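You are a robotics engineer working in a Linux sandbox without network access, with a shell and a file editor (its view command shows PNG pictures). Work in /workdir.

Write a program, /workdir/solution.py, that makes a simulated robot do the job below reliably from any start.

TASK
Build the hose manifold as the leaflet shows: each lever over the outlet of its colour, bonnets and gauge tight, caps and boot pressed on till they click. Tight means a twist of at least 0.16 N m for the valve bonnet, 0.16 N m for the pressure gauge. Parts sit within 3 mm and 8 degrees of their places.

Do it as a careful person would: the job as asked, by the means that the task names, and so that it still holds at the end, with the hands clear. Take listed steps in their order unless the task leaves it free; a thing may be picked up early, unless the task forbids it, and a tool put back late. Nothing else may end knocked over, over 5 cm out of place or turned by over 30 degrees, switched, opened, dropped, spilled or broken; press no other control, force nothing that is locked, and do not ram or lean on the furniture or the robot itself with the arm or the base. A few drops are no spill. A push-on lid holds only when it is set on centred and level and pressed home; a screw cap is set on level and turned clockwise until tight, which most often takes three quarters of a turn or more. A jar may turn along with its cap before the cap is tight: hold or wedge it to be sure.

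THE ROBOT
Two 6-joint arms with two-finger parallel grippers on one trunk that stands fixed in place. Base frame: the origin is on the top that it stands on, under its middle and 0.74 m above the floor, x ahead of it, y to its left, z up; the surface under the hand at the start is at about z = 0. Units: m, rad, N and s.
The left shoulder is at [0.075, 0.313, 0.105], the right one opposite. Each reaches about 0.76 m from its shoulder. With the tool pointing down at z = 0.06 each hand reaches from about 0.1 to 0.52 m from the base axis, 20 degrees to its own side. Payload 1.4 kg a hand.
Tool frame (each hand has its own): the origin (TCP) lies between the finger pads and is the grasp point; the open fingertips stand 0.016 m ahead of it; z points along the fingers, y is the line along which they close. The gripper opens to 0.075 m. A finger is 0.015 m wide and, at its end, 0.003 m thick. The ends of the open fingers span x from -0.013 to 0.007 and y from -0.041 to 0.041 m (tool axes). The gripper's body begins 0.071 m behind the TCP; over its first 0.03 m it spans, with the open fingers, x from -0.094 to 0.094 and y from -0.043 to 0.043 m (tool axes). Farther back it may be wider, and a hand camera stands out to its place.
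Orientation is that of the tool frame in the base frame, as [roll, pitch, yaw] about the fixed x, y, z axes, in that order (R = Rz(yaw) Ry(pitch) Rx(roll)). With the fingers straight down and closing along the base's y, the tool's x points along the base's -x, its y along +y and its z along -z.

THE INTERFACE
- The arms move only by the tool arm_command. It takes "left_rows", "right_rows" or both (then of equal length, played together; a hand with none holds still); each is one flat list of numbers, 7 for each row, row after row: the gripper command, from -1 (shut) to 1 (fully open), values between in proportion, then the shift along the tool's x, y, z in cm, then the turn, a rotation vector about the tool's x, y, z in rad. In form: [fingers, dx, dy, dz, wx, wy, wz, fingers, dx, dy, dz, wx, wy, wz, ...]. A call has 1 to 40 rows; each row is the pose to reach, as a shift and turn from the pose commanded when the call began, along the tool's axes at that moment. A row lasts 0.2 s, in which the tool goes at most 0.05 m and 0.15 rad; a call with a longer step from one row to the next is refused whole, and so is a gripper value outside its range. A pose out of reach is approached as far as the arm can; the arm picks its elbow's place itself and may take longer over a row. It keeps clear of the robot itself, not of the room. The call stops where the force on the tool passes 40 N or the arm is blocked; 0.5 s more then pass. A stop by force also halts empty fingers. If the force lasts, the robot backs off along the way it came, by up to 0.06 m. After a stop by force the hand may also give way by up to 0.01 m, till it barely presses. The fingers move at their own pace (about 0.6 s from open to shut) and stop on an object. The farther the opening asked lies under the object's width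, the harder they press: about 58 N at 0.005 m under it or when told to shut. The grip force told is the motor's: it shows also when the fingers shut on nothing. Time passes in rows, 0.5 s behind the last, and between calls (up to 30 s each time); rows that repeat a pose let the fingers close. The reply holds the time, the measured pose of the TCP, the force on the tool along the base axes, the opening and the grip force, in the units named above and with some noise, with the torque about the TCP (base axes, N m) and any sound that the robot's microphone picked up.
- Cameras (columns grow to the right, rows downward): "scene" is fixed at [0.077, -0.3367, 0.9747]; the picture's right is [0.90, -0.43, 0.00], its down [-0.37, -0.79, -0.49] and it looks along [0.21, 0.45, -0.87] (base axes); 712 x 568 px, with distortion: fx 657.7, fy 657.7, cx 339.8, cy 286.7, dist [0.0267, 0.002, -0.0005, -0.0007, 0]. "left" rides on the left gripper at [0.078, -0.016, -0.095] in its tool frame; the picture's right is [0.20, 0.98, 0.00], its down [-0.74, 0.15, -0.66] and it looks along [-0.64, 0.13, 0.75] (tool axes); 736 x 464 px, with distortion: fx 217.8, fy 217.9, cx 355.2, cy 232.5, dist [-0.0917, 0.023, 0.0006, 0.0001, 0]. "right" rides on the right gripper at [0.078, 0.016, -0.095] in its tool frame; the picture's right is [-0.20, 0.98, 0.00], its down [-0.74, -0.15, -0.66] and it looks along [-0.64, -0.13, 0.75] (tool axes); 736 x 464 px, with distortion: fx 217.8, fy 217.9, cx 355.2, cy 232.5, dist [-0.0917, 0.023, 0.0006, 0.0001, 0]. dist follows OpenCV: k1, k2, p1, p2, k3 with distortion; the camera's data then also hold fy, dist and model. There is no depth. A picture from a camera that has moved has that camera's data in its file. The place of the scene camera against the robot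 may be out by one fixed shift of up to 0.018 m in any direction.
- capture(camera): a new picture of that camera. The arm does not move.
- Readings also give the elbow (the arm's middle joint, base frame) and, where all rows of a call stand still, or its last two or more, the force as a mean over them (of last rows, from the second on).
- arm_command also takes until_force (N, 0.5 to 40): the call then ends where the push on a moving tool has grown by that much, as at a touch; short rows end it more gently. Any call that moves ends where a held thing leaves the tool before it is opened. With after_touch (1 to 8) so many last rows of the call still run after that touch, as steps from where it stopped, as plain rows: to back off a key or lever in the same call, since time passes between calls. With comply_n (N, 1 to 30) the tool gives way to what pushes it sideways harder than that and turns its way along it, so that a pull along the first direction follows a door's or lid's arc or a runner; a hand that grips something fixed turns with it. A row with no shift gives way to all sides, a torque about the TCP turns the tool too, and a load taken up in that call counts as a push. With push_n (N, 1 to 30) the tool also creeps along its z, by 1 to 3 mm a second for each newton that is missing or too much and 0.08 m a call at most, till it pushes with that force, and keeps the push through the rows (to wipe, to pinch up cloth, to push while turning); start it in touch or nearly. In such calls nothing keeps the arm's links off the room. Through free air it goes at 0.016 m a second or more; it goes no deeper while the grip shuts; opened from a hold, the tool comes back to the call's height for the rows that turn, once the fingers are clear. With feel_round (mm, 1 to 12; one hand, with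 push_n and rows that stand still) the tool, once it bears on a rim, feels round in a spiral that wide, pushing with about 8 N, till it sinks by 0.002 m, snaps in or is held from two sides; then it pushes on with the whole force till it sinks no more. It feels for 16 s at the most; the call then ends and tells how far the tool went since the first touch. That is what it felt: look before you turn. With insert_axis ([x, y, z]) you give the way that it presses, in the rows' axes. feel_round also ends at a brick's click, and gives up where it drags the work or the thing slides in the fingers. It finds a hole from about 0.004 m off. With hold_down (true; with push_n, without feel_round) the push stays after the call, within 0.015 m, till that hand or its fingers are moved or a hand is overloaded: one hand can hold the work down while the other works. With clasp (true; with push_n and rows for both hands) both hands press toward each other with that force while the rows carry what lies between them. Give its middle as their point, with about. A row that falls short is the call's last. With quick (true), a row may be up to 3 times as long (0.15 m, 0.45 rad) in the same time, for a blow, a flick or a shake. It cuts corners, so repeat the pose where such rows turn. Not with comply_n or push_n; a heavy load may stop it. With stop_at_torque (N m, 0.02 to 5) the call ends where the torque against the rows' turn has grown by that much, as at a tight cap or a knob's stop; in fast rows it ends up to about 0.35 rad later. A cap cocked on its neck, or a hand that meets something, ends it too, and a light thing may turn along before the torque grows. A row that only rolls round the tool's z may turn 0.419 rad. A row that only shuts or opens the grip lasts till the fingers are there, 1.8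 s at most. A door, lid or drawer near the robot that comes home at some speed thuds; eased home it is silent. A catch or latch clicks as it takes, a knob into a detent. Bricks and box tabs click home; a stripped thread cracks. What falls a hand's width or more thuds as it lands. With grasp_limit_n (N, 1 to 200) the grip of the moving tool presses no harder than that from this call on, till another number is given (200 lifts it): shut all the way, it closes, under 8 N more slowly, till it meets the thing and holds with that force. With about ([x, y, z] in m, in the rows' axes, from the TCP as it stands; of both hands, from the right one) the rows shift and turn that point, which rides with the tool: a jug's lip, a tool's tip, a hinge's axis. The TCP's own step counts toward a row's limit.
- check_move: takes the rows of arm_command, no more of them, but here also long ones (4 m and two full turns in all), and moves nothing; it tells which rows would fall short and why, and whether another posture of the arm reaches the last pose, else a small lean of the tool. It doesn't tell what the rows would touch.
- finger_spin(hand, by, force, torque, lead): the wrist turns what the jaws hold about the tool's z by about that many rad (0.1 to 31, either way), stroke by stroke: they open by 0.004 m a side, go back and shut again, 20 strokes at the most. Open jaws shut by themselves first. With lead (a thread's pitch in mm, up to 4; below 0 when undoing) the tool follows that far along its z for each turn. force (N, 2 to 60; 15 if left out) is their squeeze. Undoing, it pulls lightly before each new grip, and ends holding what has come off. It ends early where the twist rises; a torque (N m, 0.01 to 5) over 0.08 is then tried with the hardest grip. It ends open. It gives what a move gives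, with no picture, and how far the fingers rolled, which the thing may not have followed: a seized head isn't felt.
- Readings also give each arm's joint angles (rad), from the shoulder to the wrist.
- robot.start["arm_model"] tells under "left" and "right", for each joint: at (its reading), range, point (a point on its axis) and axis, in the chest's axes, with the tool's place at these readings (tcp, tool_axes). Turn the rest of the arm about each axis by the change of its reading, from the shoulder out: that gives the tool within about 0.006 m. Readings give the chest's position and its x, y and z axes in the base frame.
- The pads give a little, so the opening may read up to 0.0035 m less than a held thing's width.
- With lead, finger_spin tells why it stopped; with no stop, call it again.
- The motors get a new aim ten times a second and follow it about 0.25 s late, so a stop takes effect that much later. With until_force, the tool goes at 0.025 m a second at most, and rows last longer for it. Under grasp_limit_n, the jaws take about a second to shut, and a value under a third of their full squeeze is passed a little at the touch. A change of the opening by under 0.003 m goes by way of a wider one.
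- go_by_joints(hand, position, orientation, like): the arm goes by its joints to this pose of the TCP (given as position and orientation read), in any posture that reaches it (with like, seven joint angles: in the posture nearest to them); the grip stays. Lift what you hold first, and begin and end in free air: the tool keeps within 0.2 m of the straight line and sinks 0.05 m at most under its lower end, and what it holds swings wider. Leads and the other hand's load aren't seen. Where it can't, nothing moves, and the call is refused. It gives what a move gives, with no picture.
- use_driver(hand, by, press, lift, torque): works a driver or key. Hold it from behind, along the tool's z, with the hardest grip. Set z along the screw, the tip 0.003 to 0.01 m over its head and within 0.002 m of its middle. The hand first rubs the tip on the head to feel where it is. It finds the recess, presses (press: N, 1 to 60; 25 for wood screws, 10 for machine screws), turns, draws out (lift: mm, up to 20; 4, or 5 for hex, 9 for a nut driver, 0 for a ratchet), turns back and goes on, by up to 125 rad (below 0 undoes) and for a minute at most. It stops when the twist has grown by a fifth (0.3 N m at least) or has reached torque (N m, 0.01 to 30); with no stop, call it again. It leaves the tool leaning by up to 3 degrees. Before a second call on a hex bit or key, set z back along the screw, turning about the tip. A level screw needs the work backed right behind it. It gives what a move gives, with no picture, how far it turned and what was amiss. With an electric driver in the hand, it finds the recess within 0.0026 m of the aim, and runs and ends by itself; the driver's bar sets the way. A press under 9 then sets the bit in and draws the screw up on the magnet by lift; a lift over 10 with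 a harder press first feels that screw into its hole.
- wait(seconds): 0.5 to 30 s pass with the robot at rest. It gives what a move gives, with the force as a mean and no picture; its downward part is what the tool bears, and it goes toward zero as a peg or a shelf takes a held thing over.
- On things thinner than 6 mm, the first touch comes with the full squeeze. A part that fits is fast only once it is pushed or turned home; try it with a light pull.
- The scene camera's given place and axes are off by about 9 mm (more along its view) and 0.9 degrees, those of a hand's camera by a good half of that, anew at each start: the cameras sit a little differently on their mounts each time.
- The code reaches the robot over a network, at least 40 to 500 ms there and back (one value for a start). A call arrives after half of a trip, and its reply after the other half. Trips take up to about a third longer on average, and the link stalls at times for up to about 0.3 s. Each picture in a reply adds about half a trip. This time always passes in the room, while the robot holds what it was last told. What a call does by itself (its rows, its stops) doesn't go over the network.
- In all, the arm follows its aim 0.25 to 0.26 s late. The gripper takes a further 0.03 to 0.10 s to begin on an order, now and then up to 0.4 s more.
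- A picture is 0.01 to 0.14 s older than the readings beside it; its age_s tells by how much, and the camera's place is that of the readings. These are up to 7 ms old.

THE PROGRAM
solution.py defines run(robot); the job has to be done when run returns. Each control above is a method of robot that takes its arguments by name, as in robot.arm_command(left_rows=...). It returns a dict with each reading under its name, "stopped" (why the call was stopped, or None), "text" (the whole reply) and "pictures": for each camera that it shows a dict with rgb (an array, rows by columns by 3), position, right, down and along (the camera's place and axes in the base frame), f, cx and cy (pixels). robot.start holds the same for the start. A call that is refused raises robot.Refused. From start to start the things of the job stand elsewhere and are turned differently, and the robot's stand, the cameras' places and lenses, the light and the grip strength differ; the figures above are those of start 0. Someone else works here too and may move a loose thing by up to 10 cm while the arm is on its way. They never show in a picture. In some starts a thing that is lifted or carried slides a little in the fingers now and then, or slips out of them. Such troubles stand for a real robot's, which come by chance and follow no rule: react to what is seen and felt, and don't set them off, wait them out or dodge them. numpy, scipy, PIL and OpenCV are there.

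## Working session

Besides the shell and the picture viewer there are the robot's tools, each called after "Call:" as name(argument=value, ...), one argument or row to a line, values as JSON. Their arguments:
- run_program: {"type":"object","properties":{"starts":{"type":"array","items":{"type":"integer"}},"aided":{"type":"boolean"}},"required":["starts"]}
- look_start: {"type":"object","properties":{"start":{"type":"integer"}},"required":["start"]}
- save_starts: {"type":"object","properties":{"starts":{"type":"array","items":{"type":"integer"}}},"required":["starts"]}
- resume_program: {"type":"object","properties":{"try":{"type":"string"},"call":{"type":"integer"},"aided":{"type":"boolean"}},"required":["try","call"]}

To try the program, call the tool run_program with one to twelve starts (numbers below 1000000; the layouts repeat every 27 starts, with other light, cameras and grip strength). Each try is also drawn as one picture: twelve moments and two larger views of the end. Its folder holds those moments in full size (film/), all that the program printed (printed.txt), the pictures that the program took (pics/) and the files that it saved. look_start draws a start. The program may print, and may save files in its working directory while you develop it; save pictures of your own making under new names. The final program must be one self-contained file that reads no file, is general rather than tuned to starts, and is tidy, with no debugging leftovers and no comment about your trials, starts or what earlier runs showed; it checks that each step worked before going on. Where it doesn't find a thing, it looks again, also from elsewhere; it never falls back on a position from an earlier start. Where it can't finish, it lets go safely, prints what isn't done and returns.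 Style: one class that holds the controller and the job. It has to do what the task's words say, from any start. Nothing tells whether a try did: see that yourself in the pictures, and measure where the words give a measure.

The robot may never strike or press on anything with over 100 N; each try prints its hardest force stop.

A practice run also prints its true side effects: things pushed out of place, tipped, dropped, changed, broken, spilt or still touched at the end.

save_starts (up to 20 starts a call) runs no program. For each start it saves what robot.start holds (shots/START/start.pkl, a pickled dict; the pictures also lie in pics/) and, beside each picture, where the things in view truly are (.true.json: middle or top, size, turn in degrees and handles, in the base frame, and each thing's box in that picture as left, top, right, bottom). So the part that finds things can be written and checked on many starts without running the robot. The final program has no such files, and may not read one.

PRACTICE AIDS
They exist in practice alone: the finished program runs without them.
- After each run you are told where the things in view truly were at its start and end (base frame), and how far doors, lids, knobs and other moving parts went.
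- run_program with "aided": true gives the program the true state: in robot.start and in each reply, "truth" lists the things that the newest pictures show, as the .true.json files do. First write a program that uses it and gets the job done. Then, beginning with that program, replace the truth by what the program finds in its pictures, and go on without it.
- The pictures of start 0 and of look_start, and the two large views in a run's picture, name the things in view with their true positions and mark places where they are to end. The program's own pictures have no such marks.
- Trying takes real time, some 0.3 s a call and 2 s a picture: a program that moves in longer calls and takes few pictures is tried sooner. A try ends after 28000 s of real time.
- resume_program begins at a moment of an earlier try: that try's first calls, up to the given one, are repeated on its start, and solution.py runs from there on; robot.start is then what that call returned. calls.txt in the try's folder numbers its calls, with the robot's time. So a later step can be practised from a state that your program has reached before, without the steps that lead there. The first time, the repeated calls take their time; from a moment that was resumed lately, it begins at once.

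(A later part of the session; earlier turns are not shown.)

```bash
cd /workdir; cat src/a_head.py src/b_shapes.py
```

```text
"""Builds the hose manifold with two soft arms and their hand cameras."""
import re
from itertools import combinations, permutations, product
from types import SimpleNamespace as Record

import cv2
import numpy as np
from scipy.spatial.transform import Rotation

inv, norm, rad = np.linalg.inv, np.linalg.norm, np.radians
MM = 0.001


def turn(vector):
    return cv2.Rodrigues(np.asarray(vector, float))[0]


def turn_of(matrix):
    return Rotation.from_matrix(matrix).as_rotvec()


def pose(position=(0, 0, 0), axes=np.eye(3)):
    result = np.eye(4)
    result[:3, :3], result[:3, 3] = axes, position
    return result


def nudge(six):
    return pose(six[:3], turn(six[3:6]))


def upright(position, yaw=0.0):
    return pose(position, turn([0, 0, yaw]))


def hand_pose(position, yaw, tilt):
    """Fingers down, leaning toward yaw by tilt, and closing along a level line."""
    return pose(position, turn([0, 0, yaw]) @ turn([0, np.pi - tilt, 0]))


def moved(frame, shift):
    return pose(frame[:3, 3] + shift, frame[:3, :3])


def carry(frame, points):
    return np.asarray(points, float) @ frame[:3, :3].T + frame[:3, 3]


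def unit(vectors):
    return vectors / np.maximum(norm(vectors, axis=-1, keepdims=True), 1e-12)


def wrap(angle, period=2 * np.pi):
    return (angle + period / 2) % period - period / 2


def bearing(vector):
    return np.arctan2(vector[1], vector[0])


def polar(angle, length=1.0):
    return length * np.array([np.cos(angle), np.sin(angle), 0.0])


def without(items, item):
    return [other for other in items if other is not item]


UP = np.array([0.0, 0.0, 1.0])
TIP = pose((-0.002, 0, 0.016))  # the middle of the fingertips, in the tool frame
JOINTS = [0, 1, 3, 4, 5, 6]
STIFFNESS = np.array([80, 80, 80, 10, 10, 10.0])
FRICTION = np.array([8, 7.5, 19, 11, 11, 13]) * 1e-3  # rad by which a joint trails its command
LOAD_FRICTION = np.array([0, 1.4, 0, 0, 0, 0]) * 1e-3  # and by how much more for each N m that it bears
ELBOW_STRAIGHT = 0.24
# How far an arm may be off: joint offsets, camera shift and turn, sag per N m, and its base's shift and lean.
ERROR_SIZES = np.r_[10, 30, 30, 50, 50, 50, [5] * 3, [10] * 3, [3] * 6, 15, 3, 5, 6, 15] * 1e-3
ERRORS = len(ERROR_SIZES)
# Corners of a finger in mm from the middle of the fingertips; y counts outward from its pad.
FINGER = np.array([(9, 0, 0), (-7, 0, 0), (9, 3, 0), (-7, 3, 0), (0, 30, -56), (9, 0, -81), (0, 20, -81),
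                   (-92, 0, -81), (-92, 10, -81)])
OPEN_TIPS = np.array([(9.3, -39.5, 0), (9.3, 39.5, 0)]) * MM
WIDEST = 0.075
HANDLE_WIDTH = 0.0193  # of a lever
TRAVEL_HEIGHT = 0.145  # above everything on the table
SWING_REACH = 0.44  # short of the leaflet
RELAY_COST = 30  # of putting a part down and taking it anew, against degrees of an awkward grasp
PITCH = 0.0926  # from valve to valve
PORT = np.array([0.084, 0, 0])  # from the middle valve


def part(width, grip, mass, home, edges, turns=0, clicks=False, tilt=10):
    return Record(width=width * MM, grip=grip * MM, mass=mass, home=home * MM, edges=np.array(edges) * MM,
                  turns=turns, clicks=clicks, tilt=tilt)


# What the jaws read as they hold it; height of the fingertips over its foot (0: they feel for the table); mass;
# height of its foot when it is home; heights at which its foot must pass an edge on the way there.
PARTS = {
    "plug": part(13.4, 62, 0.32, 16, [72]),
    "ring": part(30.6, 0, 0.02, 64, [111, 90]),
    "bonnet": part(51.1, 10, 0.28, 62.5, [93, 72], turns=3),
    "gauge": part(43, 23, 0.16, 70.5, [79.4], turns=4, tilt=25),
    "boot": part(53.9, 9, 0.02, 90.5, [106], clicks=True),
    "collar": part(25.5, 0, 0.01, 84, [111, 90]),
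    "cap": part(18, 0, 0.0, 111.5, [120], clicks=True),
    **{colour + " lever": part(22.1, 0, 0.11, 93, [120, 111]) for colour in ("green", "yellow", "blue")},
}
# Where to try a part that meets an edge: mm ahead and to the left.
SEARCH = [(0, 0), (0, 0), (1, 0), (-1, 0), (2, 0), (-2, 0), (0.5, 0.8), (0.5, -0.8), (-1, 0.8), (-1, -0.8), (3, 0), (-3, 0)]
# Places to look from: heading, reach, height, tilt, roll (degrees and m).
LOOKOUTS = {
    "right": [(30, 0.3, 0.16, 10, 0), (45, 0.42, 0.165, 17, 0), (60, 0.22, 0.145, 2, 0), (40, 0.3, 0.15, 6, 75),
              (20, 0.36, 0.24, 28, 0), (12, 0.43, 0.16, 17, 0), (5, 0.3, 0.15, 6, 75), (25, 0.33, 0.145, 6, -70),
              (-12, 0.36, 0.15, 12, 0), (0, 0.18, 0.14, 2, 0)],
    "left": [(-45, 0.22, 0.145, 2, 0), (-35, 0.3, 0.15, 6, 75), (-30, 0.42, 0.165, 17, 0), (-15, 0.3, 0.15, 6, -75),
             (-8, 0.33, 0.24, 28, 0), (2, 0.42, 0.165, 17, 0), (15, 0.3, 0.15, 6, 75), (15, 0.18, 0.14, 2, 0),
             (35, 0.44, 0.16, 20, 0), (45, 0.3, 0.15, 6, -75), (45, 0.33, 0.24, 28, 0), (65, 0.42, 0.165, 17, 0),
             (75, 0.2, 0.145, 2, 0)],
}

# ------------------------------------------------------------------ shapes (lengths in mm)

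PLAIN, RED, BRASS, GREEN, BLUE, BLACK, WHITE, STEEL = range(8)
ALONG_X, ALONG_Y = turn([0, np.pi / 2, 0]), turn([-np.pi / 2, 0, 0])


def solid(half, low, high, colour, hole=None, at=(0, 0, 0), axes=np.eye(3), edges="TBStb"):
    """A cylinder (half is a radius) or a block (half is a pair). Its edges are those at the Top, Bottom
    and Sides, and at the top and bottom of its hole."""
    return Record(round=np.isscalar(half), half=np.array(half) * MM, low=low * MM, high=high * MM, colour=colour,
                  hole=None if hole is None else np.array(hole) * MM, frame=pose(np.array(at) * MM, axes), edges=edges)


def placed(solids, frame):
    return [Record(**{**vars(s), "frame": frame @ s.frame}) for s in solids]


def lever_shape(colour):
    return [solid((13.3, 11.1), 0, 14.8, STEEL, (6.6, 4.3), edges="TBSt"),
            solid((10, 5.3), 3, 11.3, STEEL, at=(23.3, 0, 0), edges="T"),
            solid((27.3, 9.3), 2, 13, colour, at=(60.3, 0, 0), edges="TB")]


SHAPES = {
    "plug": [solid(15.75, 0, 47.6, BRASS), solid(7, 47.6, 74, STEEL), solid((5.65, 3.8), 74, 95, STEEL),
             solid(3.25, 95, 104, STEEL)],
    "ring": [solid(15.8, 0, 13.8, WHITE, 7.4)],
    "bonnet": [solid(25.3, 0, 21.4, BRASS, 7.5, edges="TBSt")],
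    "gauge": [solid(21.7, 17, 37, STEEL, edges="BS"), solid(19.7, 36, 37.3, WHITE, edges="T"), solid(6, 0, 17, BRASS)],
    "boot": [solid(27, 0, 19.8, BLACK, 19.6, edges="TBSt")],
    "collar": [solid(13.25, 0, 8.85, BLACK, 7.55)],
    "green lever": lever_shape(GREEN), "yellow lever": lever_shape(BRASS), "blue lever": lever_shape(BLUE),
    "cap": [solid(9.4, 0, 9.4, RED), solid(6.5, 9.4, 13, RED, edges="")],
    "stand": [solid((30, 30), 0, 5, BRASS, edges="T"), solid(20, 5, 19, BRASS, 7.4, edges="TBSt")],
    "seat": [solid(20.4, 61, 72, BRASS, 16.6, edges="TSt"), solid(26, 5, 58, RED, 17, edges="")],
    "port": [solid(13, 76, 79.4, BRASS, 6.4, edges="Tt"), solid(24, 5, 60, RED, edges="")],
}
# The plug with a round head, while it isn't known which way its flats lie.
ANY_PLUG = [*SHAPES["plug"][:2], solid(6, 74, 95, STEEL, edges=""), SHAPES["plug"][3]]
BODY = [solid((33, 126), 0, 60, RED, at=(62, 0, 0)), solid((30, 44), 0, 82, STEEL, at=(106, 0, 0)),
        *(solid((53, 26), 0, 58, RED, at=(-22, side * PITCH / MM, 0)) for side in (1, 0, -1))]
ROBOT = [solid(55, 0, 1000, BLACK), *(solid((45, 100), 0, 12, BLACK, at=(55, y, 0)) for y in (300, -300))]
ARM_BASE = [solid(50, 0, 140, BLACK)]
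LEAFLET = [solid((100, 215), 0, 300, WHITE, at=(94, 0, -34), axes=turn([0, rad(20), 0]))]  # from the middle of its foot


def leaning(angle, foot):
    """The pose of a round thing that has tipped over the edge of its foot."""
    return pose((0, 0, foot * MM * abs(np.sin(rad(angle)))), turn([0, rad(angle), 0]))


ALL_ROUND = rad(np.arange(0, 360, 12))
STANDING = [(np.eye(4), [0.0])]
RESTS = {"gauge": STANDING + [(leaning(47, 6), ALL_ROUND), (leaning(90, 21.7), ALL_ROUND)],
         "plug": STANDING + [(leaning(90, 16), ALL_ROUND)], "stand": [(np.eye(4), ALL_ROUND[:8])]}


def stances(kind):
    """The ways in which a thing may be put down."""
    return [np.eye(4)] + [leaning(angle, 6) for angle in (47, -47) if kind == "gauge"]


def shape_of(kind):
    return ANY_PLUG if kind == "plug" else SHAPES[kind]


def main_solid(kind):
    return next(s for s in SHAPES[kind] if s.colour != STEEL)


def middle_of(kind, main=None):
    main = main or main_solid(kind)
    return main.frame[:3, 3] + UP * (main.high if main.colour == WHITE else (main.low + main.high) / 2)


def top_of(solids):
    return max(s.high + s.frame[2, 3] for s in solids)


def clearance(solids, points):
    """How far each point stays off the solids, which count as reaching down to the table."""
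    least = np.full(len(points), 1.0)
    for s in solids:
        local = (points - s.frame[:3, 3]) @ s.frame[:3, :3]
        beside = norm(local[:, :2], axis=1) - s.half if s.round else (abs(local[:, :2]) - s.half).max(1)
        below = s.low - local[:, 2] if s.frame[2, 2] < 0.95 else -1
        least = np.minimum(least, np.maximum(np.maximum(beside, below), local[:, 2] - s.high))
    return least


def hand_points():
    """Points all over one finger, and over the gripper's body and camera."""
    lines = np.vstack([np.linspace(*ends, 12) for ends in combinations(FINGER, 2)])
    finger = lines[np.unique(np.round(lines / 8), axis=0, return_index=True)[1]]
    body = list(product(range(-92, 97, 17), range(-44, 45, 22), [-87]))
    camera = unit(np.array(list(product((-1, 0, 1), repeat=3)), float)) * [20, 36, 20] + [80, 0, -111]
    return finger * MM, np.vstack([body, camera]) * MM


FINGER_POINTS, PALM_POINTS = hand_points()


def chord(is_round, half, start, direction):
    """Where rays enter and leave an endless cylinder or square tube."""
    start, direction = start[:2], np.where(abs(direction[:, :2]) < 1e-9, 1e-9, direction[:, :2])
    if is_round:
        a, b = (direction ** 2).sum(1), direction @ start
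        root = np.sqrt(np.maximum(b * b - a * (start @ start - half * half), 0))
        return (-b - root) / a, (-b + root) / a
    one, other = (-half - start) / direction, (half - start) / direction
    return np.minimum(one, other).max(1), np.maximum(one, other).min(1)


def cast(solids, eye, rays):
    """How far each ray goes, in lengths of itself, and the colour that it meets."""
    reach, colour = np.full(len(rays), np.inf), np.full(len(rays), -1)
    for s in solids:
        start, direction = (eye - s.frame[:3, 3]) @ s.frame[:3, :3], rays @ s.frame[:3, :3]
        slope = np.where(abs(direction[:, 2]) < 1e-9, 1e-9, direction[:, 2])
        one, other = (s.low + 1e-4 - start[2]) / slope, (s.high - 1e-4 - start[2]) / slope
        enter, leave = chord(s.round, s.half - 1e-4, start, direction)
        enter, leave = np.maximum(enter, np.minimum(one, other)), np.minimum(leave, np.maximum(one, other))
        inside = np.zeros(len(rays), bool)
        if s.hole is not None:
            hole_in, hole_out = chord(s.round, s.hole + 1e-4, start, direction)
            inside = (hole_in < enter) & (enter < hole_out)
            enter = np.where(inside, hole_out, enter)
        hit = (enter < leave) & (enter > 0) & (enter < reach)
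        reach[hit], colour[hit] = enter[hit], np.where(inside, STEEL, s.colour)[hit]
    return reach, colour


def edges_of(solids, eye, step):
    """Points on the edges and outlines of solids, and the direction of the edge at each."""
    all_points, all_directions = [], []
    for s in solids:
        seen_from, points, directions, lines = carry(inv(s.frame), eye), [], [], []
        for half, z, name in ((s.half, s.high, "T"), (s.half, s.low, "B"), (s.hole, s.high, "t"), (s.hole, s.low, "b")):
            if half is None or name not in s.edges:
                continue
            if s.round:
                angles = np.linspace(0, 2 * np.pi, max(12, int(2 * np.pi * half / step)), endpoint=False)
                points.append(np.c_[half * np.cos(angles), half * np.sin(angles), z + 0 * angles])
                directions.append(np.c_[-np.sin(angles), np.cos(angles), 0 * angles])
            else:
                corners = [(*(half * sign), z) for sign in ((1, 1), (-1, 1), (-1, -1), (1, -1))]
                lines += [(corners[i - 1], corners[i]) for i in range(4)]
        if "S" in s.edges:
            feet = [] if s.round else [s.half * (i, j) for i in (1, -1) for j in (1, -1)]
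            if s.round and norm(seen_from[:2]) > 1.05 * s.half:
                spread = np.arccos(s.half / norm(seen_from[:2]))
                feet = [polar(bearing(seen_from) + side * spread, s.half)[:2] for side in (1, -1)]
            lines += [((*foot, s.low), (*foot, s.high)) for foot in feet]
        for first, last in np.array(lines):
            count = max(2, int(norm(last - first) / step))
            points.append(first + (last - first) * (np.arange(count)[:, None] + 0.5) / count)
            directions.append(np.tile(unit(last - first), (count, 1)))
        if points:
            all_points.append(carry(s.frame, np.vstack(points)))
            all_directions.append(np.vstack(directions) @ s.frame[:3, :3].T)
    return np.vstack(all_points), np.vstack(all_directions)


# ------------------------------------------------------------------ pictures


def camera_pose(picture):
    axes = np.transpose([picture["right"], picture["down"], picture["along"]])
    return pose(picture["position"], Rotation.from_matrix(axes).as_matrix())


def read_pose(reply, hand):
    return pose(reply[hand + "_position"], Rotation.from_euler("xyz", reply[hand + "_orientation"]).as_matrix()) @ TIP


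def to_pixels(view, points):
    """Where points, given in the camera's frame, show in the picture."""
    depth = np.maximum(points[..., 2], 1e-3)
    x, y = points[..., 0] / depth, points[..., 1] / depth
    k1, k2, p1, p2, k3 = view.distortion
    r = x * x + y * y
    gain = 1 + r * (k1 + r * (k2 + r * k3))
    return np.stack([x * gain + 2 * p1 * x * y + p2 * (r + 2 * x * x),
                     y * gain + p1 * (r + 2 * y * y) + 2 * p2 * x * y], -1) * view.focal + view.centre


def project(view, points):
    return to_pixels(view, carry(inv(view.pose), points))


def rays_of(view, pixels):
    """The directions, in the base frame, in which pixels look."""
    seen = np.clip((np.reshape(pixels, (-1, 2)) - view.centre) / view.focal, -1.8, 1.8)
    flat = np.c_[seen, np.ones(len(seen))]
    for _ in range(8):
        flat[:, :2] += 0.7 * (seen - (to_pixels(view, flat) - view.centre) / view.focal)
    return unit(flat @ view.pose[:3, :3].T)


def on_level(view, pixels, height):
    rays, eye = rays_of(view, pixels), view.pose[:3, 3]
    return eye + rays * ((height - eye[2]) / np.minimum(rays[:, 2], -1e-3))[:, None]


def value_at(image, pixels):
    height, width = image.shape[:2]
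    return image[np.clip(np.round(pixels[..., 1]), 0, height - 1).astype(int),
                 np.clip(np.round(pixels[..., 0]), 0, width - 1).astype(int)]


def colours_of(image, grey):
    """Names the colour of each pixel; grey is the colour of the table."""
    hue, saturation, value = cv2.split(cv2.cvtColor((image * (grey.mean() / grey)).astype(np.float32), cv2.COLOR_RGB2HSV))
    light = image.mean(2)
    small = cv2.resize(light.astype(np.uint8), None, fx=0.25, fy=0.25, interpolation=cv2.INTER_AREA)
    around = cv2.resize(cv2.medianBlur(small, 27), light.shape[::-1]).astype(np.float32)
    colours = np.zeros(light.shape, np.uint8)
    colours[(light > np.minimum(1.1 * around + 3, (around + 255) / 2)) & (saturation < 0.25)] = WHITE
    colours[(light < 0.6 * around) | (value < 0.42 * np.median(light[:350]))] = BLACK
    strong = (saturation > 0.3) & (saturation * value > 16)
    for colour, low, high in ((BRASS, 21, 66), (GREEN, 85, 175), (BLUE, 195, 250)):
        colours[strong & (hue > low) & (hue < high)] = colour
    colours[strong & (saturation > 0.42) & ((hue < 21) | (hue > 340))] = RED
    return colours


def outline(view, solids, frame, blockers=()):
    """The visible edges of solids at frame: their points (in that frame), pixels and normals in the picture."""
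    eye = carry(inv(frame), view.pose[:3, 3])
    points, directions = edges_of(solids, eye, norm(eye - solids[0].frame[:3, 3] - UP * solids[0].high) / 150)
    to_camera = inv(view.pose) @ frame
    pixels = to_pixels(view, carry(to_camera, points))
    along = unit(to_pixels(view, carry(to_camera, points + 1e-4 * directions)) - pixels)
    shows = value_at(view.open, pixels) & (carry(to_camera, points)[:, 2] > 0.02)
    shows &= cast([*solids, *placed(blockers, inv(frame))], eye, points - eye)[0] > 0.999
    return points[shows], pixels[shows], along[shows][:, ::-1] * [1, -1]


def nearest_edges(view, pixels, normals, window):
    """How far along each normal the picture has an edge, and how distinct that edge is (0 to 1)."""
    steps = np.arange(-window - 1.5, window + 1.51, 0.5)
    where = (pixels[:, None] + normals[:, None] * steps[:, None]).astype(np.float32)
    profile = cv2.remap(view.image, where[..., 0], where[..., 1], cv2.INTER_LINEAR, borderMode=cv2.BORDER_REPLICATE)
    slope, steps = norm(profile[:, 2:] - profile[:, :-2], axis=2), steps[1:-1]
    peaks = (slope[:, 1:-1] >= slope[:, :-2]) & (slope[:, 1:-1] > slope[:, 2:])
    best = (peaks * np.sqrt(slope[:, 1:-1]) * np.exp(-0.5 * (steps[1:-1] / window) ** 2)).argmax(1) + 1
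    before, peak, after = (slope[np.arange(len(pixels)), best + i] for i in (-1, 0, 1))
    offset = steps[best] + np.clip(0.25 * (before - after) / np.minimum(before - 2 * peak + after, -1e-6), -0.5, 0.5)
    return offset, peaks.any(1) * np.clip((peak - 3) / 12, 0, 1)


def edge_score(view, solids, frame):
    _, pixels, normals = outline(view, solids, frame)
    if len(pixels) < 12:
        return 0.0
    offsets, weights = nearest_edges(view, pixels, normals, 3)
    return (weights * np.exp(-0.1 * offsets ** 2)).mean()


def best_shift(view, pixels, normals, window):
    """The shift in the picture that lays most of an outline onto edges."""
    steps = np.arange(-window, window + 1)
    shifts = np.stack(np.meshgrid(steps, steps), -1).reshape(-1, 2)
    where = pixels[:, None] + shifts
    right, down = ((value_at(view.image, where + e) - value_at(view.image, where - e)) / 2 for e in np.eye(2))
    across = norm(right * normals[:, None, :1] + down * normals[:, None, 1:], axis=2)
    along = norm(right * normals[:, None, 1:] - down * normals[:, None, :1], axis=2)
    scores = np.clip((across - along) / (across + 6), 0, 1).mean(0)
    return shifts[(scores * (1 - 0.15 * (norm(shifts, axis=1) / window) ** 2)).argmax()]


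def fit(view, solids, frame, spread, search=0, blockers=(), pivot=(0, 0, 0), axes=np.eye(3)):
    """Lays solids onto the edges in a picture, starting from frame.

    spread tells how far the frame may be off: shifts along axes, and turns about the base's axes at pivot.
    Returns the new frame and the share of the outline that lies on edges."""
    spread, state, anchor = np.array(spread, float) + 1e-7, np.zeros(6), carry(frame, pivot)

    def frame_at(six):
        return pose(anchor + axes @ six[:3], turn(six[3:])) @ pose(-anchor) @ frame

    for window in ((0,) if search else ()) + (3, 2, 1.5, 1.5):
        points, pixels, normals = outline(view, solids, frame_at(state), blockers)
        if len(points) < 12:
            return frame, 0.0
        if window:
            offsets, weights = nearest_edges(view, pixels, normals, window)
        else:
            offsets, weights = normals @ best_shift(view, pixels, normals, search), np.ones(len(points))
        jacobian = np.transpose([((project(view, carry(frame_at(state + 1e-5 * e), points)) - pixels) * normals).sum(1)
                                 for e in np.eye(6)]) / 1e-5
        weights = weights * min(1, 80 / len(points))
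        step = np.zeros(6)
        for scale in (window + 1, window / 2 + 0.1, window / 3 + 0.1):
            robust = weights / (1 + ((offsets - jacobian @ step) / scale) ** 2)
            step = np.linalg.solve(jacobian.T @ (jacobian * robust[:, None]) + np.diag(spread ** -2),
                                   jacobian.T @ (offsets * robust) - state / spread ** 2)
        state = state + step
    on_edges = (abs(offsets - jacobian @ step) < 0.8) * weights / min(1, 80 / len(points))
    return frame_at(state), on_edges.mean()


def colour_match(view, solids, frame, blockers=()):
    """How well the colours in the picture are those of solids at frame (0 to 1), and the share that is in view."""
    solids = placed(solids, frame)
    corners = project(view, edges_of(solids, view.pose[:3, 3], 0.008)[0])
    low, high = corners.min(0), corners.max(0)
    low, high = low - 0.12 * (high - low) - 2, high + 0.12 * (high - low) + 2
    pixels = np.stack(np.meshgrid(*np.linspace(low, high, 28).T), -1).reshape(-1, 2)
    rays, eye = rays_of(view, pixels), view.pose[:3, 3]
    reach, expected = cast(solids, eye, rays)
    shows = value_at(view.open, pixels) & (cast(blockers, eye, rays)[0] >= reach)
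    seen, outside = value_at(view.colours, pixels), shows & (expected < 0)
    patches = [(colour, shows & (expected == colour)) for colour in dict.fromkeys(s.colour for s in solids)]
    patches = [(colour, where) for colour, where in patches if colour != STEEL and where.sum() >= 10]
    if not patches:
        return 0.0, 0.0
    right = min((seen[where] == colour).mean() for colour, where in patches if where.sum() >= patches[0][1].sum())
    return right - (seen[outside] == patches[0][0]).sum() / max(outside.sum(), 100), shows[expected >= 0].mean()
```

```bash
cd /workdir; cat src/c_motion.py
```

```text
class Trouble(Exception):
    """A step did not work."""


class DeadEnd(Exception):
    """A step can't be done."""


class ManifoldBuilder:
    def __init__(self, robot):
        self.robot, self.reply = robot, robot.start
        self.left, self.right = self.arms = [self.make_arm(name) for name in ("left", "right")]
        self.shots, self.marks, self.things = [], [], []  # pictures, all things ever seen, and those that lie about
        self.body, self.valves, self.port, self.leaflet = None, [], None, []
        self.fast = False  # whether the part in work has clicked home or has been screwed tight

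    # ---------------------------------------------------------------- the arms

    def make_arm(self, name):
        start = self.robot.start
        model, chest = start["arm_model"][name], np.array(start["chest position"])
        tcp = pose(model["tcp"] + chest, Rotation.from_matrix(np.transpose(model["tool_axes"])).as_matrix())
        arm = Record(name=name, side=1 if name == "left" else -1, tip=tcp @ TIP, opening=WIDEST,
                     zero=np.array(model["at"])[JOINTS], limits=np.array(model["range"])[JOINTS].T,
                     points=np.array(model["point"])[JOINTS] + chest, axes=unit(np.array(model["axis"])[JOINTS]),
                     errors=np.zeros(ERRORS), grey=None, width=start[name + "_width"], held=None, parked=False,
                     in_step=False, touches=[])
        arm.base = arm.points[0] * [1, 1, 0]
        arm.mount = inv(read_pose(start, name)) @ camera_pose(start["pictures"][name])
        arm.q = arm.aim = arm.zero
        return arm

    def forward(self, arm, q):
        """The fingertips' pose, and a point and the axis of each joint."""
        rotation, shift, points, axes = np.eye(3), np.zeros(3), [], []
        for point, axis, angle in zip(arm.points, arm.axes, q - arm.zero):
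            points.append(rotation @ point + shift)
            axes.append(rotation @ axis)
            rotation = rotation @ turn(axis * angle)
            shift = points[-1] - rotation @ point
        return pose(shift, rotation) @ arm.tip, np.array(points), np.array(axes)

    def jacobian(self, arm, q, point=None):
        tip, points, axes = self.forward(arm, q)
        return np.vstack([np.cross(axes, (tip[:3, 3] if point is None else point) - points).T, axes.T])

    def inverse(self, arm, goal, q=None, margin=0.0):
        """Joint angles for a pose of the fingertips, or None if it is out of reach."""
        if q is None:
            q = np.array([bearing(goal[:3, 3] - arm.base) * arm.axes[0, 2], 0.4, 1.4, 1.2, np.pi / 2, 0])
        weights = np.array([1, 1, 1, 0.2, 0.2, 0.2])
        for _ in range(25):
            tip, points, axes = self.forward(arm, q)
            error = np.r_[goal[:3, 3] - tip[:3, 3], cv2.Rodrigues(goal[:3, :3] @ tip[:3, :3].T)[0].ravel()] * weights
            if norm(error) < 2e-5:
                return q
            jacobian = np.vstack([np.cross(axes, tip[:3, 3] - points).T, axes.T]) * weights[:, None]
            step = jacobian.T @ np.linalg.solve(jacobian @ jacobian.T + 1e-6 * np.eye(6), error)
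            q = np.clip(q + step * min(1, 0.5 / abs(step).max()), arm.limits[0] + margin, arm.limits[1] - margin)
        return None

    def weight_torque(self, arm, q):
        tip, points, axes = self.forward(arm, q)
        masses = [(1.5, (points[1] + points[2]) / 2, 2), (1.0, (points[2] + points[3]) / 2, 3),
                  (0.45, points[4], 4), (0.4, points[5], 5), (0.7, carry(tip, [0, 0, -0.106]), 6)]
        return sum(mass * (np.cross(centre - points, -9.81 * UP) * axes).sum(1) * (np.arange(6) < joints)
                   for mass, centre, joints in masses)

    def bend(self, arm, q, errors):
        """By how much the joints truly lie off their readings."""
        return errors[:6] + errors[12:18] * self.weight_torque(arm, q)

    def footing(self, arm, errors):
        return pose(arm.base) @ nudge(np.r_[errors[18:], 0]) @ pose(-arm.base)

    def tip(self, arm, q=None, errors=None):
        """Where the fingertips truly are."""
        q, errors = arm.q if q is None else q, arm.errors if errors is None else errors
        return self.footing(arm, errors) @ self.forward(arm, q + self.bend(arm, q, errors))[0]

    def tip_height(self, arm, q=None, errors=None):
        """The height of the fingertips' lowest corner."""
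        return carry(self.tip(arm, q, errors), FINGER[:2] * MM)[:, 2].min()

    def joints_for(self, arm, goal, q=None, margin=0.03):
        """The joint readings at which the fingertips truly are at goal, or None."""
        q = self.inverse(arm, inv(self.footing(arm, arm.errors)) @ goal, q)
        if q is None:
            return None
        q = q - self.bend(arm, q - arm.errors[:6], arm.errors)
        inside = (q > arm.limits[0] + margin).all() and (q < arm.limits[1] - margin).all()
        return q if inside and q[2] > ELBOW_STRAIGHT + 4 * margin else None

    def blend(self, arm, tip, q, doubt):
        """The joint angles that best agree with a read pose and with the angles q, which may be off by doubt."""
        here, noise = self.forward(arm, q)[0], np.repeat([0.0001, 0.0006], 3)
        error = np.r_[(tip - here)[:3, 3], turn_of(tip[:3, :3] @ here[:3, :3].T)] / noise
        jacobian = self.jacobian(arm, q) / noise[:, None]
        return q + np.linalg.solve(jacobian.T @ jacobian + np.eye(6) / doubt ** 2, jacobian.T @ error)

    def note(self, arm, reply):
        self.reply = reply
        [self.say("   >>", l[:200]) for l in reply["text"].split("\n") if not l.startswith(("time", "left", "right", "chest", "taken", "stops so"))] #D
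        arm.q = self.blend(arm, read_pose(reply, arm.name), np.array(reply[arm.name + "_joint angles"])[JOINTS], 0.0008)
        arm.width = reply[arm.name + "_width"]
        sounds = [word for word in re.findall("[a-z]+", reply["text"]) if word in ("snap", "pop")]
        if sounds:
            self.fast = sounds[-1] == "snap"

    def take_command(self, arm, q):
        """Makes the commanded pose known exactly."""
        tcp = self.forward(arm, q)[0] @ inv(TIP)
        reply = self.robot.go_by_joints(hand=arm.name, position=tcp[:3, 3].tolist(),
                                        orientation=Rotation.from_matrix(tcp[:3, :3]).as_euler("xyz").tolist())
        arm.aim, arm.in_step = q, True
        self.note(arm, reply)

    def rows_for(self, arm, path):
        origin, numbers = inv(self.forward(arm, arm.aim)[0] @ inv(TIP)), []
        for q in path:
            step = origin @ self.forward(arm, q)[0] @ inv(TIP)
            numbers += [np.clip(2 * arm.opening / WIDEST - 1, -1, 1), *step[:3, 3] * 100, *turn_of(step[:3, :3])]
        return {arm.name + "_rows": [float(x) for x in numbers]}

    def drive(self, arm, path, opening=None, **options):
        """Commands the joint angles in path, one row each, with more rows where a step is too long."""
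        if opening is not None:
            arm.opening = opening
        rows, last = [], arm.aim
        for q in np.clip(path, *(arm.limits + [[0.003], [-0.003]])):
            step = inv(self.forward(arm, last)[0] @ inv(TIP)) @ self.forward(arm, q)[0] @ inv(TIP)
            count = int(max(norm(step[:3, 3]) / 0.042, norm(turn_of(step[:3, :3])) / 0.13)) + 1
            rows += [last + (q - last) * (i + 1) / count for i in range(count)]
            last = q
        for first in range(0, len(rows), 40):
            q = rows[first:first + 40][-1]
            before = arm.q #D
            reply = self.robot.arm_command(**self.rows_for(arm, rows[first:first + 40]), **options)
            arm.aim = arm.q if reply["stopped"] else q
            self.note(arm, reply)
            self.robot.lags.append((arm.side, arm.held and arm.held.kind, before, q, arm.q, rows[-4:], self.weight_torque(arm, arm.q), self.jacobian(arm, arm.q)[2])) #D
            if reply["stopped"] or "out of reach" in reply["text"]:
                arm.aim, arm.in_step = arm.q, False
            if arm.held and ("left the tool" in reply["text"] or arm.width < arm.held.width - 0.005):
                kind, arm.held = arm.held.kind, None
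                raise Trouble(f"the {kind} slipped out of the fingers")
            if arm.aim is not q:
                return False
        return True

    def lead_for(self, arm, change, q=None):
        """How far the command must be ahead for the joints to move by change against friction and the held load."""
        q = arm.q if q is None else q
        friction = FRICTION + LOAD_FRICTION * abs(self.weight_torque(arm, q))
        load = PARTS[arm.held.kind].mass * 9.81 * self.jacobian(arm, q)[2] / STIFFNESS if arm.held else 0
        return load + np.clip(change / 0.002, -1, 1) * friction

    def follow(self, arm, path, opening=None, rest=1, **options):
        """Moves the joints along path, allowing for their friction."""
        before = [arm.q, *path]
        aims = [q + self.lead_for(arm, q - before[max(i - 1, 0)], q) for i, q in enumerate(path)]
        return self.drive(arm, aims + aims[-1:] * rest, opening, **options)

    def joint_path(self, arm, poses):
        """Joint angles for poses. Where one is out of reach, the hand leans outward till it isn't."""
        path = [arm.q]
        for goal in poses:
            across = polar(bearing(goal[:3, 3] - arm.base) - np.pi / 2)
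            leans = (pose(goal[:3, 3], turn(across * rad(lean)) @ goal[:3, :3]) for lean in range(0, 60, 2))
            solutions = (self.joints_for(arm, leaned, path[-1], margin=0.01) for leaned in leans)
            path.append(next((q for q in solutions if q is not None), None))
            if path[-1] is None:
                raise Trouble("a place is out of reach")
        return path[1:]

    def glide(self, arm, goal, step=0.015, **options):
        """Moves the fingertips in a straight line."""
        start = self.tip(arm)
        shift, twist = goal[:3, 3] - start[:3, 3], turn_of(goal[:3, :3] @ start[:3, :3].T)
        count = int(max(norm(shift) / step, norm(twist) / 0.1)) + 1
        poses = [pose(start[:3, 3] + shift * share, turn(twist * share) @ start[:3, :3])
                 for share in np.arange(1, count + 1) / count]
        return self.follow(arm, self.joint_path(arm, poses), **options)

    def swing(self, arm, start, goal):
        """Poses from start to goal that go round the arm's base."""
        first, last = (bearing(end[:3, 3] - arm.base) for end in (start, goal))
        one, other = inv(upright(arm.base, first)) @ start, inv(upright(arm.base, last)) @ goal
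        rolls = [wrap(bearing(end[:3, 1]) - np.pi / 2) for end in (one, other)]
        levels = [turn([0, 0, -roll]) @ end[:3, :3] for roll, end in zip(rolls, (one, other))]
        twist = turn_of(levels[1] @ levels[0].T)
        count = int(max((abs(last - first) * 0.5 + norm(other[:3, 3] - one[:3, 3])) / 0.035,
                        (abs(last - first) + abs(rolls[1] - rolls[0]) + norm(twist)) / 0.13)) + 1
        return [upright(arm.base, first + (last - first) * share) @ pose(
            one[:3, 3] + (other[:3, 3] - one[:3, 3]) * share,
            turn([0, 0, rolls[0] + (rolls[1] - rolls[0]) * share]) @ turn(twist * share) @ levels[0])
            for share in np.arange(1, count + 1) / count]

    def route(self, arm, goal):
        """Joint angles that go up, round the arm's base over everything, and down to goal."""
        stops = []
        for end in (self.tip(arm), goal):
            hanging = max(end[2, 3] - carry(end, PALM_POINTS)[:, 2].min(), PARTS[arm.held.kind].grip if arm.held else 0)
            over = moved(end, UP * max(TRAVEL_HEIGHT + hanging - end[2, 3], 0))
            outward = end[:3, 3] * [1, 1, 0] - arm.base
            stops.append([end, over, moved(over, unit(outward) * min(SWING_REACH - norm(outward), 0))])
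        nearby = norm((stops[0][0] - goal)[:2, 3]) < 0.06
        stops = stops[0][:3 - nearby] + stops[1][:3 - nearby][::-1]
        return self.joint_path(arm, [p for leg in zip(stops, stops[1:]) for p in self.swing(arm, *leg)])

    def fly(self, arm, goal, opening=None):
        if arm.parked:
            self.park(without(self.arms, arm)[0])
        arm.parked = False
        if not arm.in_step:
            self.take_command(arm, arm.q)
        if not self.follow(arm, self.route(arm, goal), opening, rest=2):
            raise Trouble("the arm was stopped on its way")

    def park(self, arm):
        if not arm.parked:
            heading = arm.side * rad(40)
            self.fly(arm, hand_pose(arm.base + polar(heading, 0.27) + UP * 0.17, heading, rad(14)))
            arm.parked = True

    def steer(self, arm, goal, tolerance, point=(0, 0, 0), height_tolerance=0.0015, tries=7):
        """Brings a point of the hand to goal with three joints, while friction holds the others still.

        Two wrist joints move it over the table, the shoulder moves it up and down. A joint sticks
        on a short step, so it is tapped along by pulses."""
        extra = np.zeros(6)
        for attempt in range(tries + 1):
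            here = carry(self.tip(arm), point)
            miss = goal - here
            if attempt == tries or (norm(miss[:2]) < tolerance and abs(miss[2]) < height_tolerance):
                self.say("      steer", attempt, miss) #D
                return
            jacobian, change = self.jacobian(arm, arm.q + arm.errors[:6], here)[:3], np.zeros(6)
            change[[1, 3, 4]] = np.linalg.lstsq(jacobian[:, [1, 3, 4]], miss, rcond=0.03)[0]
            if abs(change[1] * jacobian[2, 1]) < 0.8 * height_tolerance:
                change[[1, 3, 4]] = 0, *np.linalg.lstsq(jacobian[:2, 3:5], miss[:2], rcond=0.03)[0]
            change[3:5] *= abs(change[3:5]) * norm(jacobian[:2, 3:5], axis=0) > 0.6 * tolerance
            start, way, short = arm.q, np.sign(change), (abs(change) < 0.009) & (STIFFNESS < 20)
            extra *= extra * way > 0
            step = start + 0.9 * change + self.lead_for(arm, way) + extra
            self.drive(arm, [step + short * (1.3 * change + 0.7 * FRICTION * way),
                             np.where(short, start + change + self.lead_for(arm, 0 * way), step)])
            extra += way * 0.004 * ((arm.q - start) * way < 0.4 * abs(change))

    def dip(self, arm, depth, rows=2):
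        """Lowers (or lifts) the hand by the shoulder alone, which hardly moves it sideways; returns how far it sank."""
        height, change = self.tip(arm)[2, 3], np.zeros(6)
        change[1] = -depth / self.jacobian(arm, arm.q)[2, 1]
        lead = self.lead_for(arm, np.sign(change))
        self.drive(arm, [arm.q + lead + change * (row + 1) / rows for row in range(rows)])
        return height - self.tip(arm)[2, 3]

    def dip_drift(self, arm, depth):
        """Where the hand gets to by such a dip."""
        way = self.jacobian(arm, arm.q)[:3, 1]
        return -way / way[2] * depth

    def touch_down(self, arm):
        """Lowers the hand till it bears on something."""
        step = 0.02 * abs(self.jacobian(arm, arm.q)[2, 1])
        for _ in range(6):
            sunk = self.dip(arm, step, rows=3)
            self.say("      touch", step, sunk, self.tip(arm)[:3, 3]) #D
            if sunk < 0.4 * step:
                return self.rest(arm)
        raise Trouble("the hand found nothing to bear on")

    def press(self, arm, force, point=(0, 0, 0)):
        """Presses straight down with a point of the hand for a moment."""
        start, load = arm.q, self.lead_for(arm, np.zeros(6))
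        twist = self.jacobian(arm, start, carry(self.tip(arm), point))[2] * -force / STIFFNESS
        lead = self.lead_for(arm, np.clip(twist / 20, -0.001, 0.001))
        self.drive(arm, [start + lead + twist * share for share in (0.2, 0.4, 0.6, 0.8, 1, 1)])
        self.say("   press", force, self.tip(arm)[:3, 3], self.reply[arm.name + "_wrist_force"]) #D
        self.drive(arm, [start + load] * 2)

    def rest(self, arm, opening=None):
        """Takes all strain off the arm where it stands, and sets the jaws."""
        self.drive(arm, [arm.q + self.lead_for(arm, np.zeros(6))] * (1 if opening is None else 4), opening)
```

```bash
cd /workdir; cat src/d_see.py
```

```text
    # ---------------------------------------------------------------- seeing

    def camera_at(self, arm, q, errors):
        return self.tip(arm, q, errors) @ arm.mount @ nudge(errors[6:12])

    def look(self, arm):
        picture = self.robot.capture(camera=arm.name)["pictures"][arm.name]
        arm.q = self.blend(arm, camera_pose(picture) @ inv(arm.mount), arm.q, 0.004)
        image = cv2.GaussianBlur(np.asarray(picture["rgb"], np.float32), (0, 0), 0.6)
        view = Record(arm=arm, q=arm.q, pose=self.camera_at(arm, arm.q, arm.errors), image=image,
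                      focal=np.array([picture["f"], picture["fy"]]), centre=np.array([picture["cx"], picture["cy"]]),
                      distortion=picture["dist"], varied=None)
        shown = np.zeros(image.shape[:2], np.uint8)
        shown[3:350, 3:-3] = 1
        for side in (1, -1):
            finger = [(x, side * (arm.width / 2 + y), z) for x, y, z in FINGER * MM]
            pixels = to_pixels(view, carry(inv(arm.mount @ nudge(arm.errors[6:12])), finger))
            hull = cv2.convexHull(np.round(pixels).astype(np.int32))
            cv2.fillConvexPoly(shown, hull, 0)
            cv2.polylines(shown, [hull], True, 0, 4 if arm.errors.any() else 16)
        view.open = shown > 0
        if arm.grey is None:
            arm.grey = self.table_colour(view)
        view.colours = colours_of(image, arm.grey)
        return view

    def table_colour(self, view):
        spots = np.stack(np.meshgrid(np.arange(0.15, 0.56, 0.01), np.arange(-0.2, 0.6, 0.01), [0]), -1).reshape(-1, 3)
        spots = spots[carry(inv(view.pose), spots)[:, 2] > 0.1]
        pixels = project(view, spots)
        colours = value_at(view.image, pixels[value_at(view.open, pixels)])
        colours = colours[(colours.max(1) < 245) & (colours.min(1) > 40)]
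        return np.median(colours / colours.mean(1, keepdims=True), axis=0)

    def spot(self, view, slack, near=None):
        """The things that a picture shows; slack is how far the camera's height may be off."""
        found = [self.sight(view, thing.kind, thing.frame, slack, expected=True) for thing in self.things
                 if near is not None and norm(thing.middle - near) < 0.01]
        patches = [(kind, main_solid(kind)) for kind in SHAPES] + [("gauge", SHAPES["gauge"][2])]
        for colour in {main.colour for _, main in patches}:
            mask = ((view.colours == colour) & view.open).astype(np.uint8)
            for contour in cv2.findContours(mask, cv2.RETR_EXTERNAL, cv2.CHAIN_APPROX_NONE)[0]:
                hull = cv2.convexHull(contour)
                if cv2.contourArea(hull) >= 25:
                    found += [self.sight(view, kind, frame, slack) for kind, main in patches if main.colour == colour
                              for frame in self.guesses(view, kind, main, hull, near)]
        kept = []
        for sighting in sorted(filter(None, found), key=lambda s: -s.score):
            if all(norm(sighting.pixel - other.pixel) * sighting.distance / view.focal[0] > 0.014 for other in kept):
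                kept.append(sighting)
        return kept

    def guesses(self, view, kind, main, hull, near):
        """The ways in which a thing could rest so that its solid main shows as this patch of colour."""
        moments, eye, is_stem = cv2.moments(hull), view.pose[:3, 3], main is not main_solid(kind)
        pixel = np.array([moments["m10"], moments["m01"]]) / moments["m00"]
        for rest, headings in RESTS.get(kind, STANDING)[is_stem:]:
            middle = carry(rest, middle_of(kind, main))
            place = on_level(view, pixel, middle[2])[0]
            if norm(place - eye) > 0.58 or (near is not None and norm((place - near)[:2]) > 0.15):
                continue
            if "lever" in kind:
                patch = cv2.moments((on_level(view, hull[:, 0], middle[2])[:, :2] / MM).astype(np.float32))
                place = np.array([patch["m10"] / patch["m00"] * MM, patch["m01"] / patch["m00"] * MM, middle[2]])
                headings = np.arctan2(2 * patch["mu11"], patch["mu20"] - patch["mu02"]) / 2 + np.array([0, np.pi])
            ranked = []
            for heading in headings:
                frame = upright(place, heading) @ pose(-middle) @ rest
                if main.colour == WHITE and frame[:3, 2] @ unit(eye - place) < 0.2:
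                    continue
                shape = placed([Record(**{**vars(main), "edges": "T" if main.colour == WHITE else "TB"})], frame)
                model = cv2.convexHull(project(view, edges_of(shape, eye, 0.005)[0]).astype(np.float32))
                common, area = cv2.intersectConvexConvex(model, hull.astype(np.float32))[0], cv2.contourArea(model)
                overlap = common / (area + moments["m00"] - common)
                if overlap < 0.2 and "lever" not in kind:
                    break
                if overlap > 0.5:
                    ranked.append((edge_score(view, SHAPES[kind], frame) if is_stem else overlap, frame))
            yield from (frame for _, frame in sorted(ranked, key=lambda r: -r[0])[:2])

    def sight(self, view, kind, frame, slack, expected=False):
        """Fits one thing near frame; None if it isn't there. For an expected thing, a clear outline is enough."""
        solids = SHAPES[kind][:2] if kind == "plug" else SHAPES[kind]
        turns = 0.2 if frame[2, 2] < 0.95 or not solids[0].round else 0
        frame, edges = fit(view, solids, frame, [0.01, 0.01, slack, 3 * slack, 3 * slack, turns], 6 if expected else 3,
                           pivot=middle_of(kind))
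        colour, shown = colour_match(view, solids, frame) if edges > 0.35 else (0, 0)
        if expected and edges > 0.6:
            colour = max(colour, 0.6)
        if colour < 0.35 or shown < 0.7:
            return None
        middle = carry(frame, middle_of(kind))
        return Record(kind=kind, view=view, frame=frame, pixel=project(view, middle), jacobian=None,
                      score=edges * min(colour + 0.2, 1), distance=norm(middle - view.pose[:3, 3]))

    def resting_frame(self, sighting, table=0.0):
        """Where a sighted thing rests, given that it rests on the table at that height."""
        kind, frame = sighting.kind, sighting.frame
        rest = min((rest for rest, _ in RESTS.get(kind, STANDING)), key=lambda r: abs(r[2, 2] - frame[2, 2]))
        middle = carry(rest, middle_of(kind))
        heading = bearing((frame @ inv(rest))[:3, 0])
        return upright(on_level(sighting.view, sighting.pixel, middle[2] + table)[0], heading) @ pose(-middle) @ rest

    def gather(self, sightings, gate):
        """Groups sightings into things."""
        things = []
        for sighting in sorted(sightings, key=lambda s: s.distance / s.score):
            frame = self.resting_frame(sighting)
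            middle = carry(frame, middle_of(sighting.kind))
            same = [t for t in things if t.kind == sighting.kind and abs(t.middle[2] - middle[2]) < 1e-3
                    and all(s.view is not sighting.view for s in t.sightings)]
            thing = min(same, key=lambda t: norm(t.middle - middle), default=None)
            if thing and norm(thing.middle - middle) < gate * (sighting.distance / 0.3) ** 1.5:
                thing.sightings.append(sighting)
            else:
                things.append(Record(kind=sighting.kind, frame=frame, middle=middle, sightings=[sighting]))
        return things

    def fingertip_pixels(self, views):
        """Where the tips of the open fingers show; they are what stays dark in all pictures."""
        light = np.percentile([view.image.mean(2) for view in views], 70, axis=0).astype(np.float32)
        arm, tips = views[0].arm, []
        for x, y in np.round(to_pixels(views[0], carry(inv(arm.mount), OPEN_TIPS))).astype(int):
            patch = cv2.resize(light[y - 28:y + 36, x - 28:x + 28], None, fx=4, fy=4, interpolation=cv2.INTER_CUBIC)
            dark = patch < (np.percentile(patch, 5) + np.median(patch[:100])) / 2
            labels = cv2.connectedComponents(dark.astype(np.uint8))[1]
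            rows, columns = np.nonzero(labels == np.bincount(labels[-1], labels[-1] > 0).argmax())
            tips.append([(columns[rows < rows.min() + 10].mean() - 1.5) / 4 + x - 28, rows.min() / 4 - 0.5 + y - 28])
        return np.array(tips)

    def measures(self, view, points):
        """Where points, given in the camera's frame, show in the picture, and how far off they are."""
        return np.c_[to_pixels(view, points), norm(points, axis=1)]

    def calibrate(self, marks, tolerance, rounds=3):
        """Finds the errors of the joints and camera mounts that make all sightings and touches agree."""
        marks = [mark for mark in marks if len(mark.sightings) > 1]
        size, changes = 2 * (ERRORS + len(marks)), 1e-5 * np.eye(ERRORS)
        for _ in range(rounds):
            normal, pull = np.eye(size) * 10, np.zeros(size)

            def add(columns, jacobian, miss, weight):
                normal[np.ix_(columns, columns)] += jacobian.T * weight @ jacobian
                pull[columns] += jacobian.T * weight @ miss

            for index, mark in enumerate(marks):
                for s in mark.sightings:
                    expected = self.measures(s.view, carry(inv(s.view.pose), mark.middle[None]))[0]
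                    if s.jacobian is None:
                        points = [carry(v, mark.middle) for v in self.varied(s.view)]
                        points += [carry(inv(s.view.pose), mark.middle + 1e-5 * e) for e in np.eye(3)[:2]]
                        s.jacobian = (self.measures(s.view, np.array(points)) - expected).T / 1e-5
                    columns = np.r_[np.arange(ERRORS) + ERRORS * (s.view.arm is self.right),
                                    2 * (ERRORS + index) + np.arange(2)]
                    noise = np.r_[[np.hypot(0.6, 0.12 / s.distance)] * 2, 0.1 * s.distance ** 2 if s.distance < 0.21 else 1]
                    miss = np.r_[s.pixel, s.distance] - expected
                    add(columns, s.jacobian, miss, (s.score / noise) ** 2 / (1 + (norm(miss / noise) / tolerance) ** 2))
            for index, arm in enumerate(self.arms):
                view, columns = next(v for v in self.shots if v.arm is arm), np.arange(ERRORS) + ERRORS * index
                tips = [to_pixels(view, carry(inv(arm.mount @ nudge(arm.errors[6:12] + 1e-5 * e)), OPEN_TIPS)).ravel()
                        for e in np.eye(7)[:, 1:]]
                add(columns[6:12], (np.array(tips[1:]) - tips[0]).T / 1e-5, arm.tip_pixels.ravel() - tips[0], 3.0)
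                add(columns, np.diag(1 / ERROR_SIZES), -arm.errors / ERROR_SIZES, 1.0)
                for touch in arm.touches:
                    height = self.tip_height(arm, touch.q)
                    if touch.slope is None:
                        touch.slope = np.array([[self.tip_height(arm, touch.q, arm.errors + e) - height for e in changes]]) / 1e-5
                    add(columns, touch.slope, np.array([-height]), 1 / (0.0005 ** 2 + (height / 6) ** 2))
            step = np.linalg.solve(normal, pull)
            for index, arm in enumerate(self.arms):
                arm.errors = arm.errors + step[ERRORS * index:ERRORS * (index + 1)]
            for mark, shift in zip(marks, step[2 * ERRORS:].reshape(-1, 2)):
                mark.middle, mark.frame = mark.middle + [*shift, 0], moved(mark.frame, [*shift, 0])
            for view in self.shots:
                view.pose = self.camera_at(view.arm, view.q, view.arm.errors)

    def varied(self, view):
        """The base frame as the camera sees it, with each error of the arm changed a little."""
        if view.varied is None or view.varied[0] is not view.pose:
            view.varied = view.pose, [inv(self.camera_at(view.arm, view.q, view.arm.errors + 1e-5 * e)) for e in np.eye(ERRORS)]
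        return view.varied[1]

    def map_table(self, views):
        """Calibrates the arms from these pictures and lists the things in them, the surest first."""
        self.shots += views
        sightings = [s for view in views for s in self.spot(view, 0.012) if s.score > 0.45]
        for gate, tolerance, distance in ((0.03, 12, 0.36), (0.02, 5, 0.45), (0.01, 2.5, 0.6)):
            self.calibrate(self.gather([s for s in sightings if s.distance < distance], gate), tolerance)
        sightings = [s for view in views for s in self.spot(view, 0.002) if s.score > 0.4]
        things = self.gather(sightings, 0.006)
        self.calibrate(things, 1.5)
        for thing in things:
            thing.support = sum(s.score ** 2 for s in thing.sightings)
        return things

    def lies_free(self, sighting):
        """Whether this can be a loose thing, rather than a piece of the manifold or a drawing on the leaflet."""
        eye, fixtures = sighting.view.pose[:3, 3], self.fixtures()
        middle = carry(self.resting_frame(sighting), middle_of(sighting.kind))[None]
        return (sighting.kind not in ("seat", "port") and cast(fixtures, eye, middle - eye)[0][0] > 1
                and clearance(fixtures, middle)[0] > 0)

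    def update_map(self, view, near=None):
        """Enters what a new picture shows lying about; returns those things."""
        shown = []
        for sighting in self.spot(view, 0.004, near):
            if sighting.score < 0.4 or not self.lies_free(sighting):
                continue
            frame = self.resting_frame(sighting)
            middle = carry(frame, middle_of(sighting.kind))
            same = [t for t in self.things if t.kind == sighting.kind and norm(t.middle - middle) < 0.02
                    and abs(t.frame[2, 2] - frame[2, 2]) < 0.1 and all(t is not other for other in shown)]
            thing = max(same, key=lambda t: t.support, default=None)
            if thing is None:
                thing = self.enter_thing(sighting.kind, frame, 0)
            if all(sighting.distance / sighting.score < s.distance / s.score for s in thing.sightings):
                thing.frame = moved(frame, thing.middle - middle)
            thing.sightings.append(sighting)
            thing.support += sighting.score ** 2
            shown.append(thing)
        view.image = view.colours = view.open = None
        self.shots.append(view)
        for tolerance in (5, 1.5):
            self.calibrate(self.marks, tolerance, rounds=1)
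        return shown

    def enter_thing(self, kind, frame, support):
        thing = Record(kind=kind, frame=frame, middle=carry(frame, middle_of(kind)), sightings=[], support=support)
        self.things.append(thing)
        self.marks.append(thing)
        return thing
```

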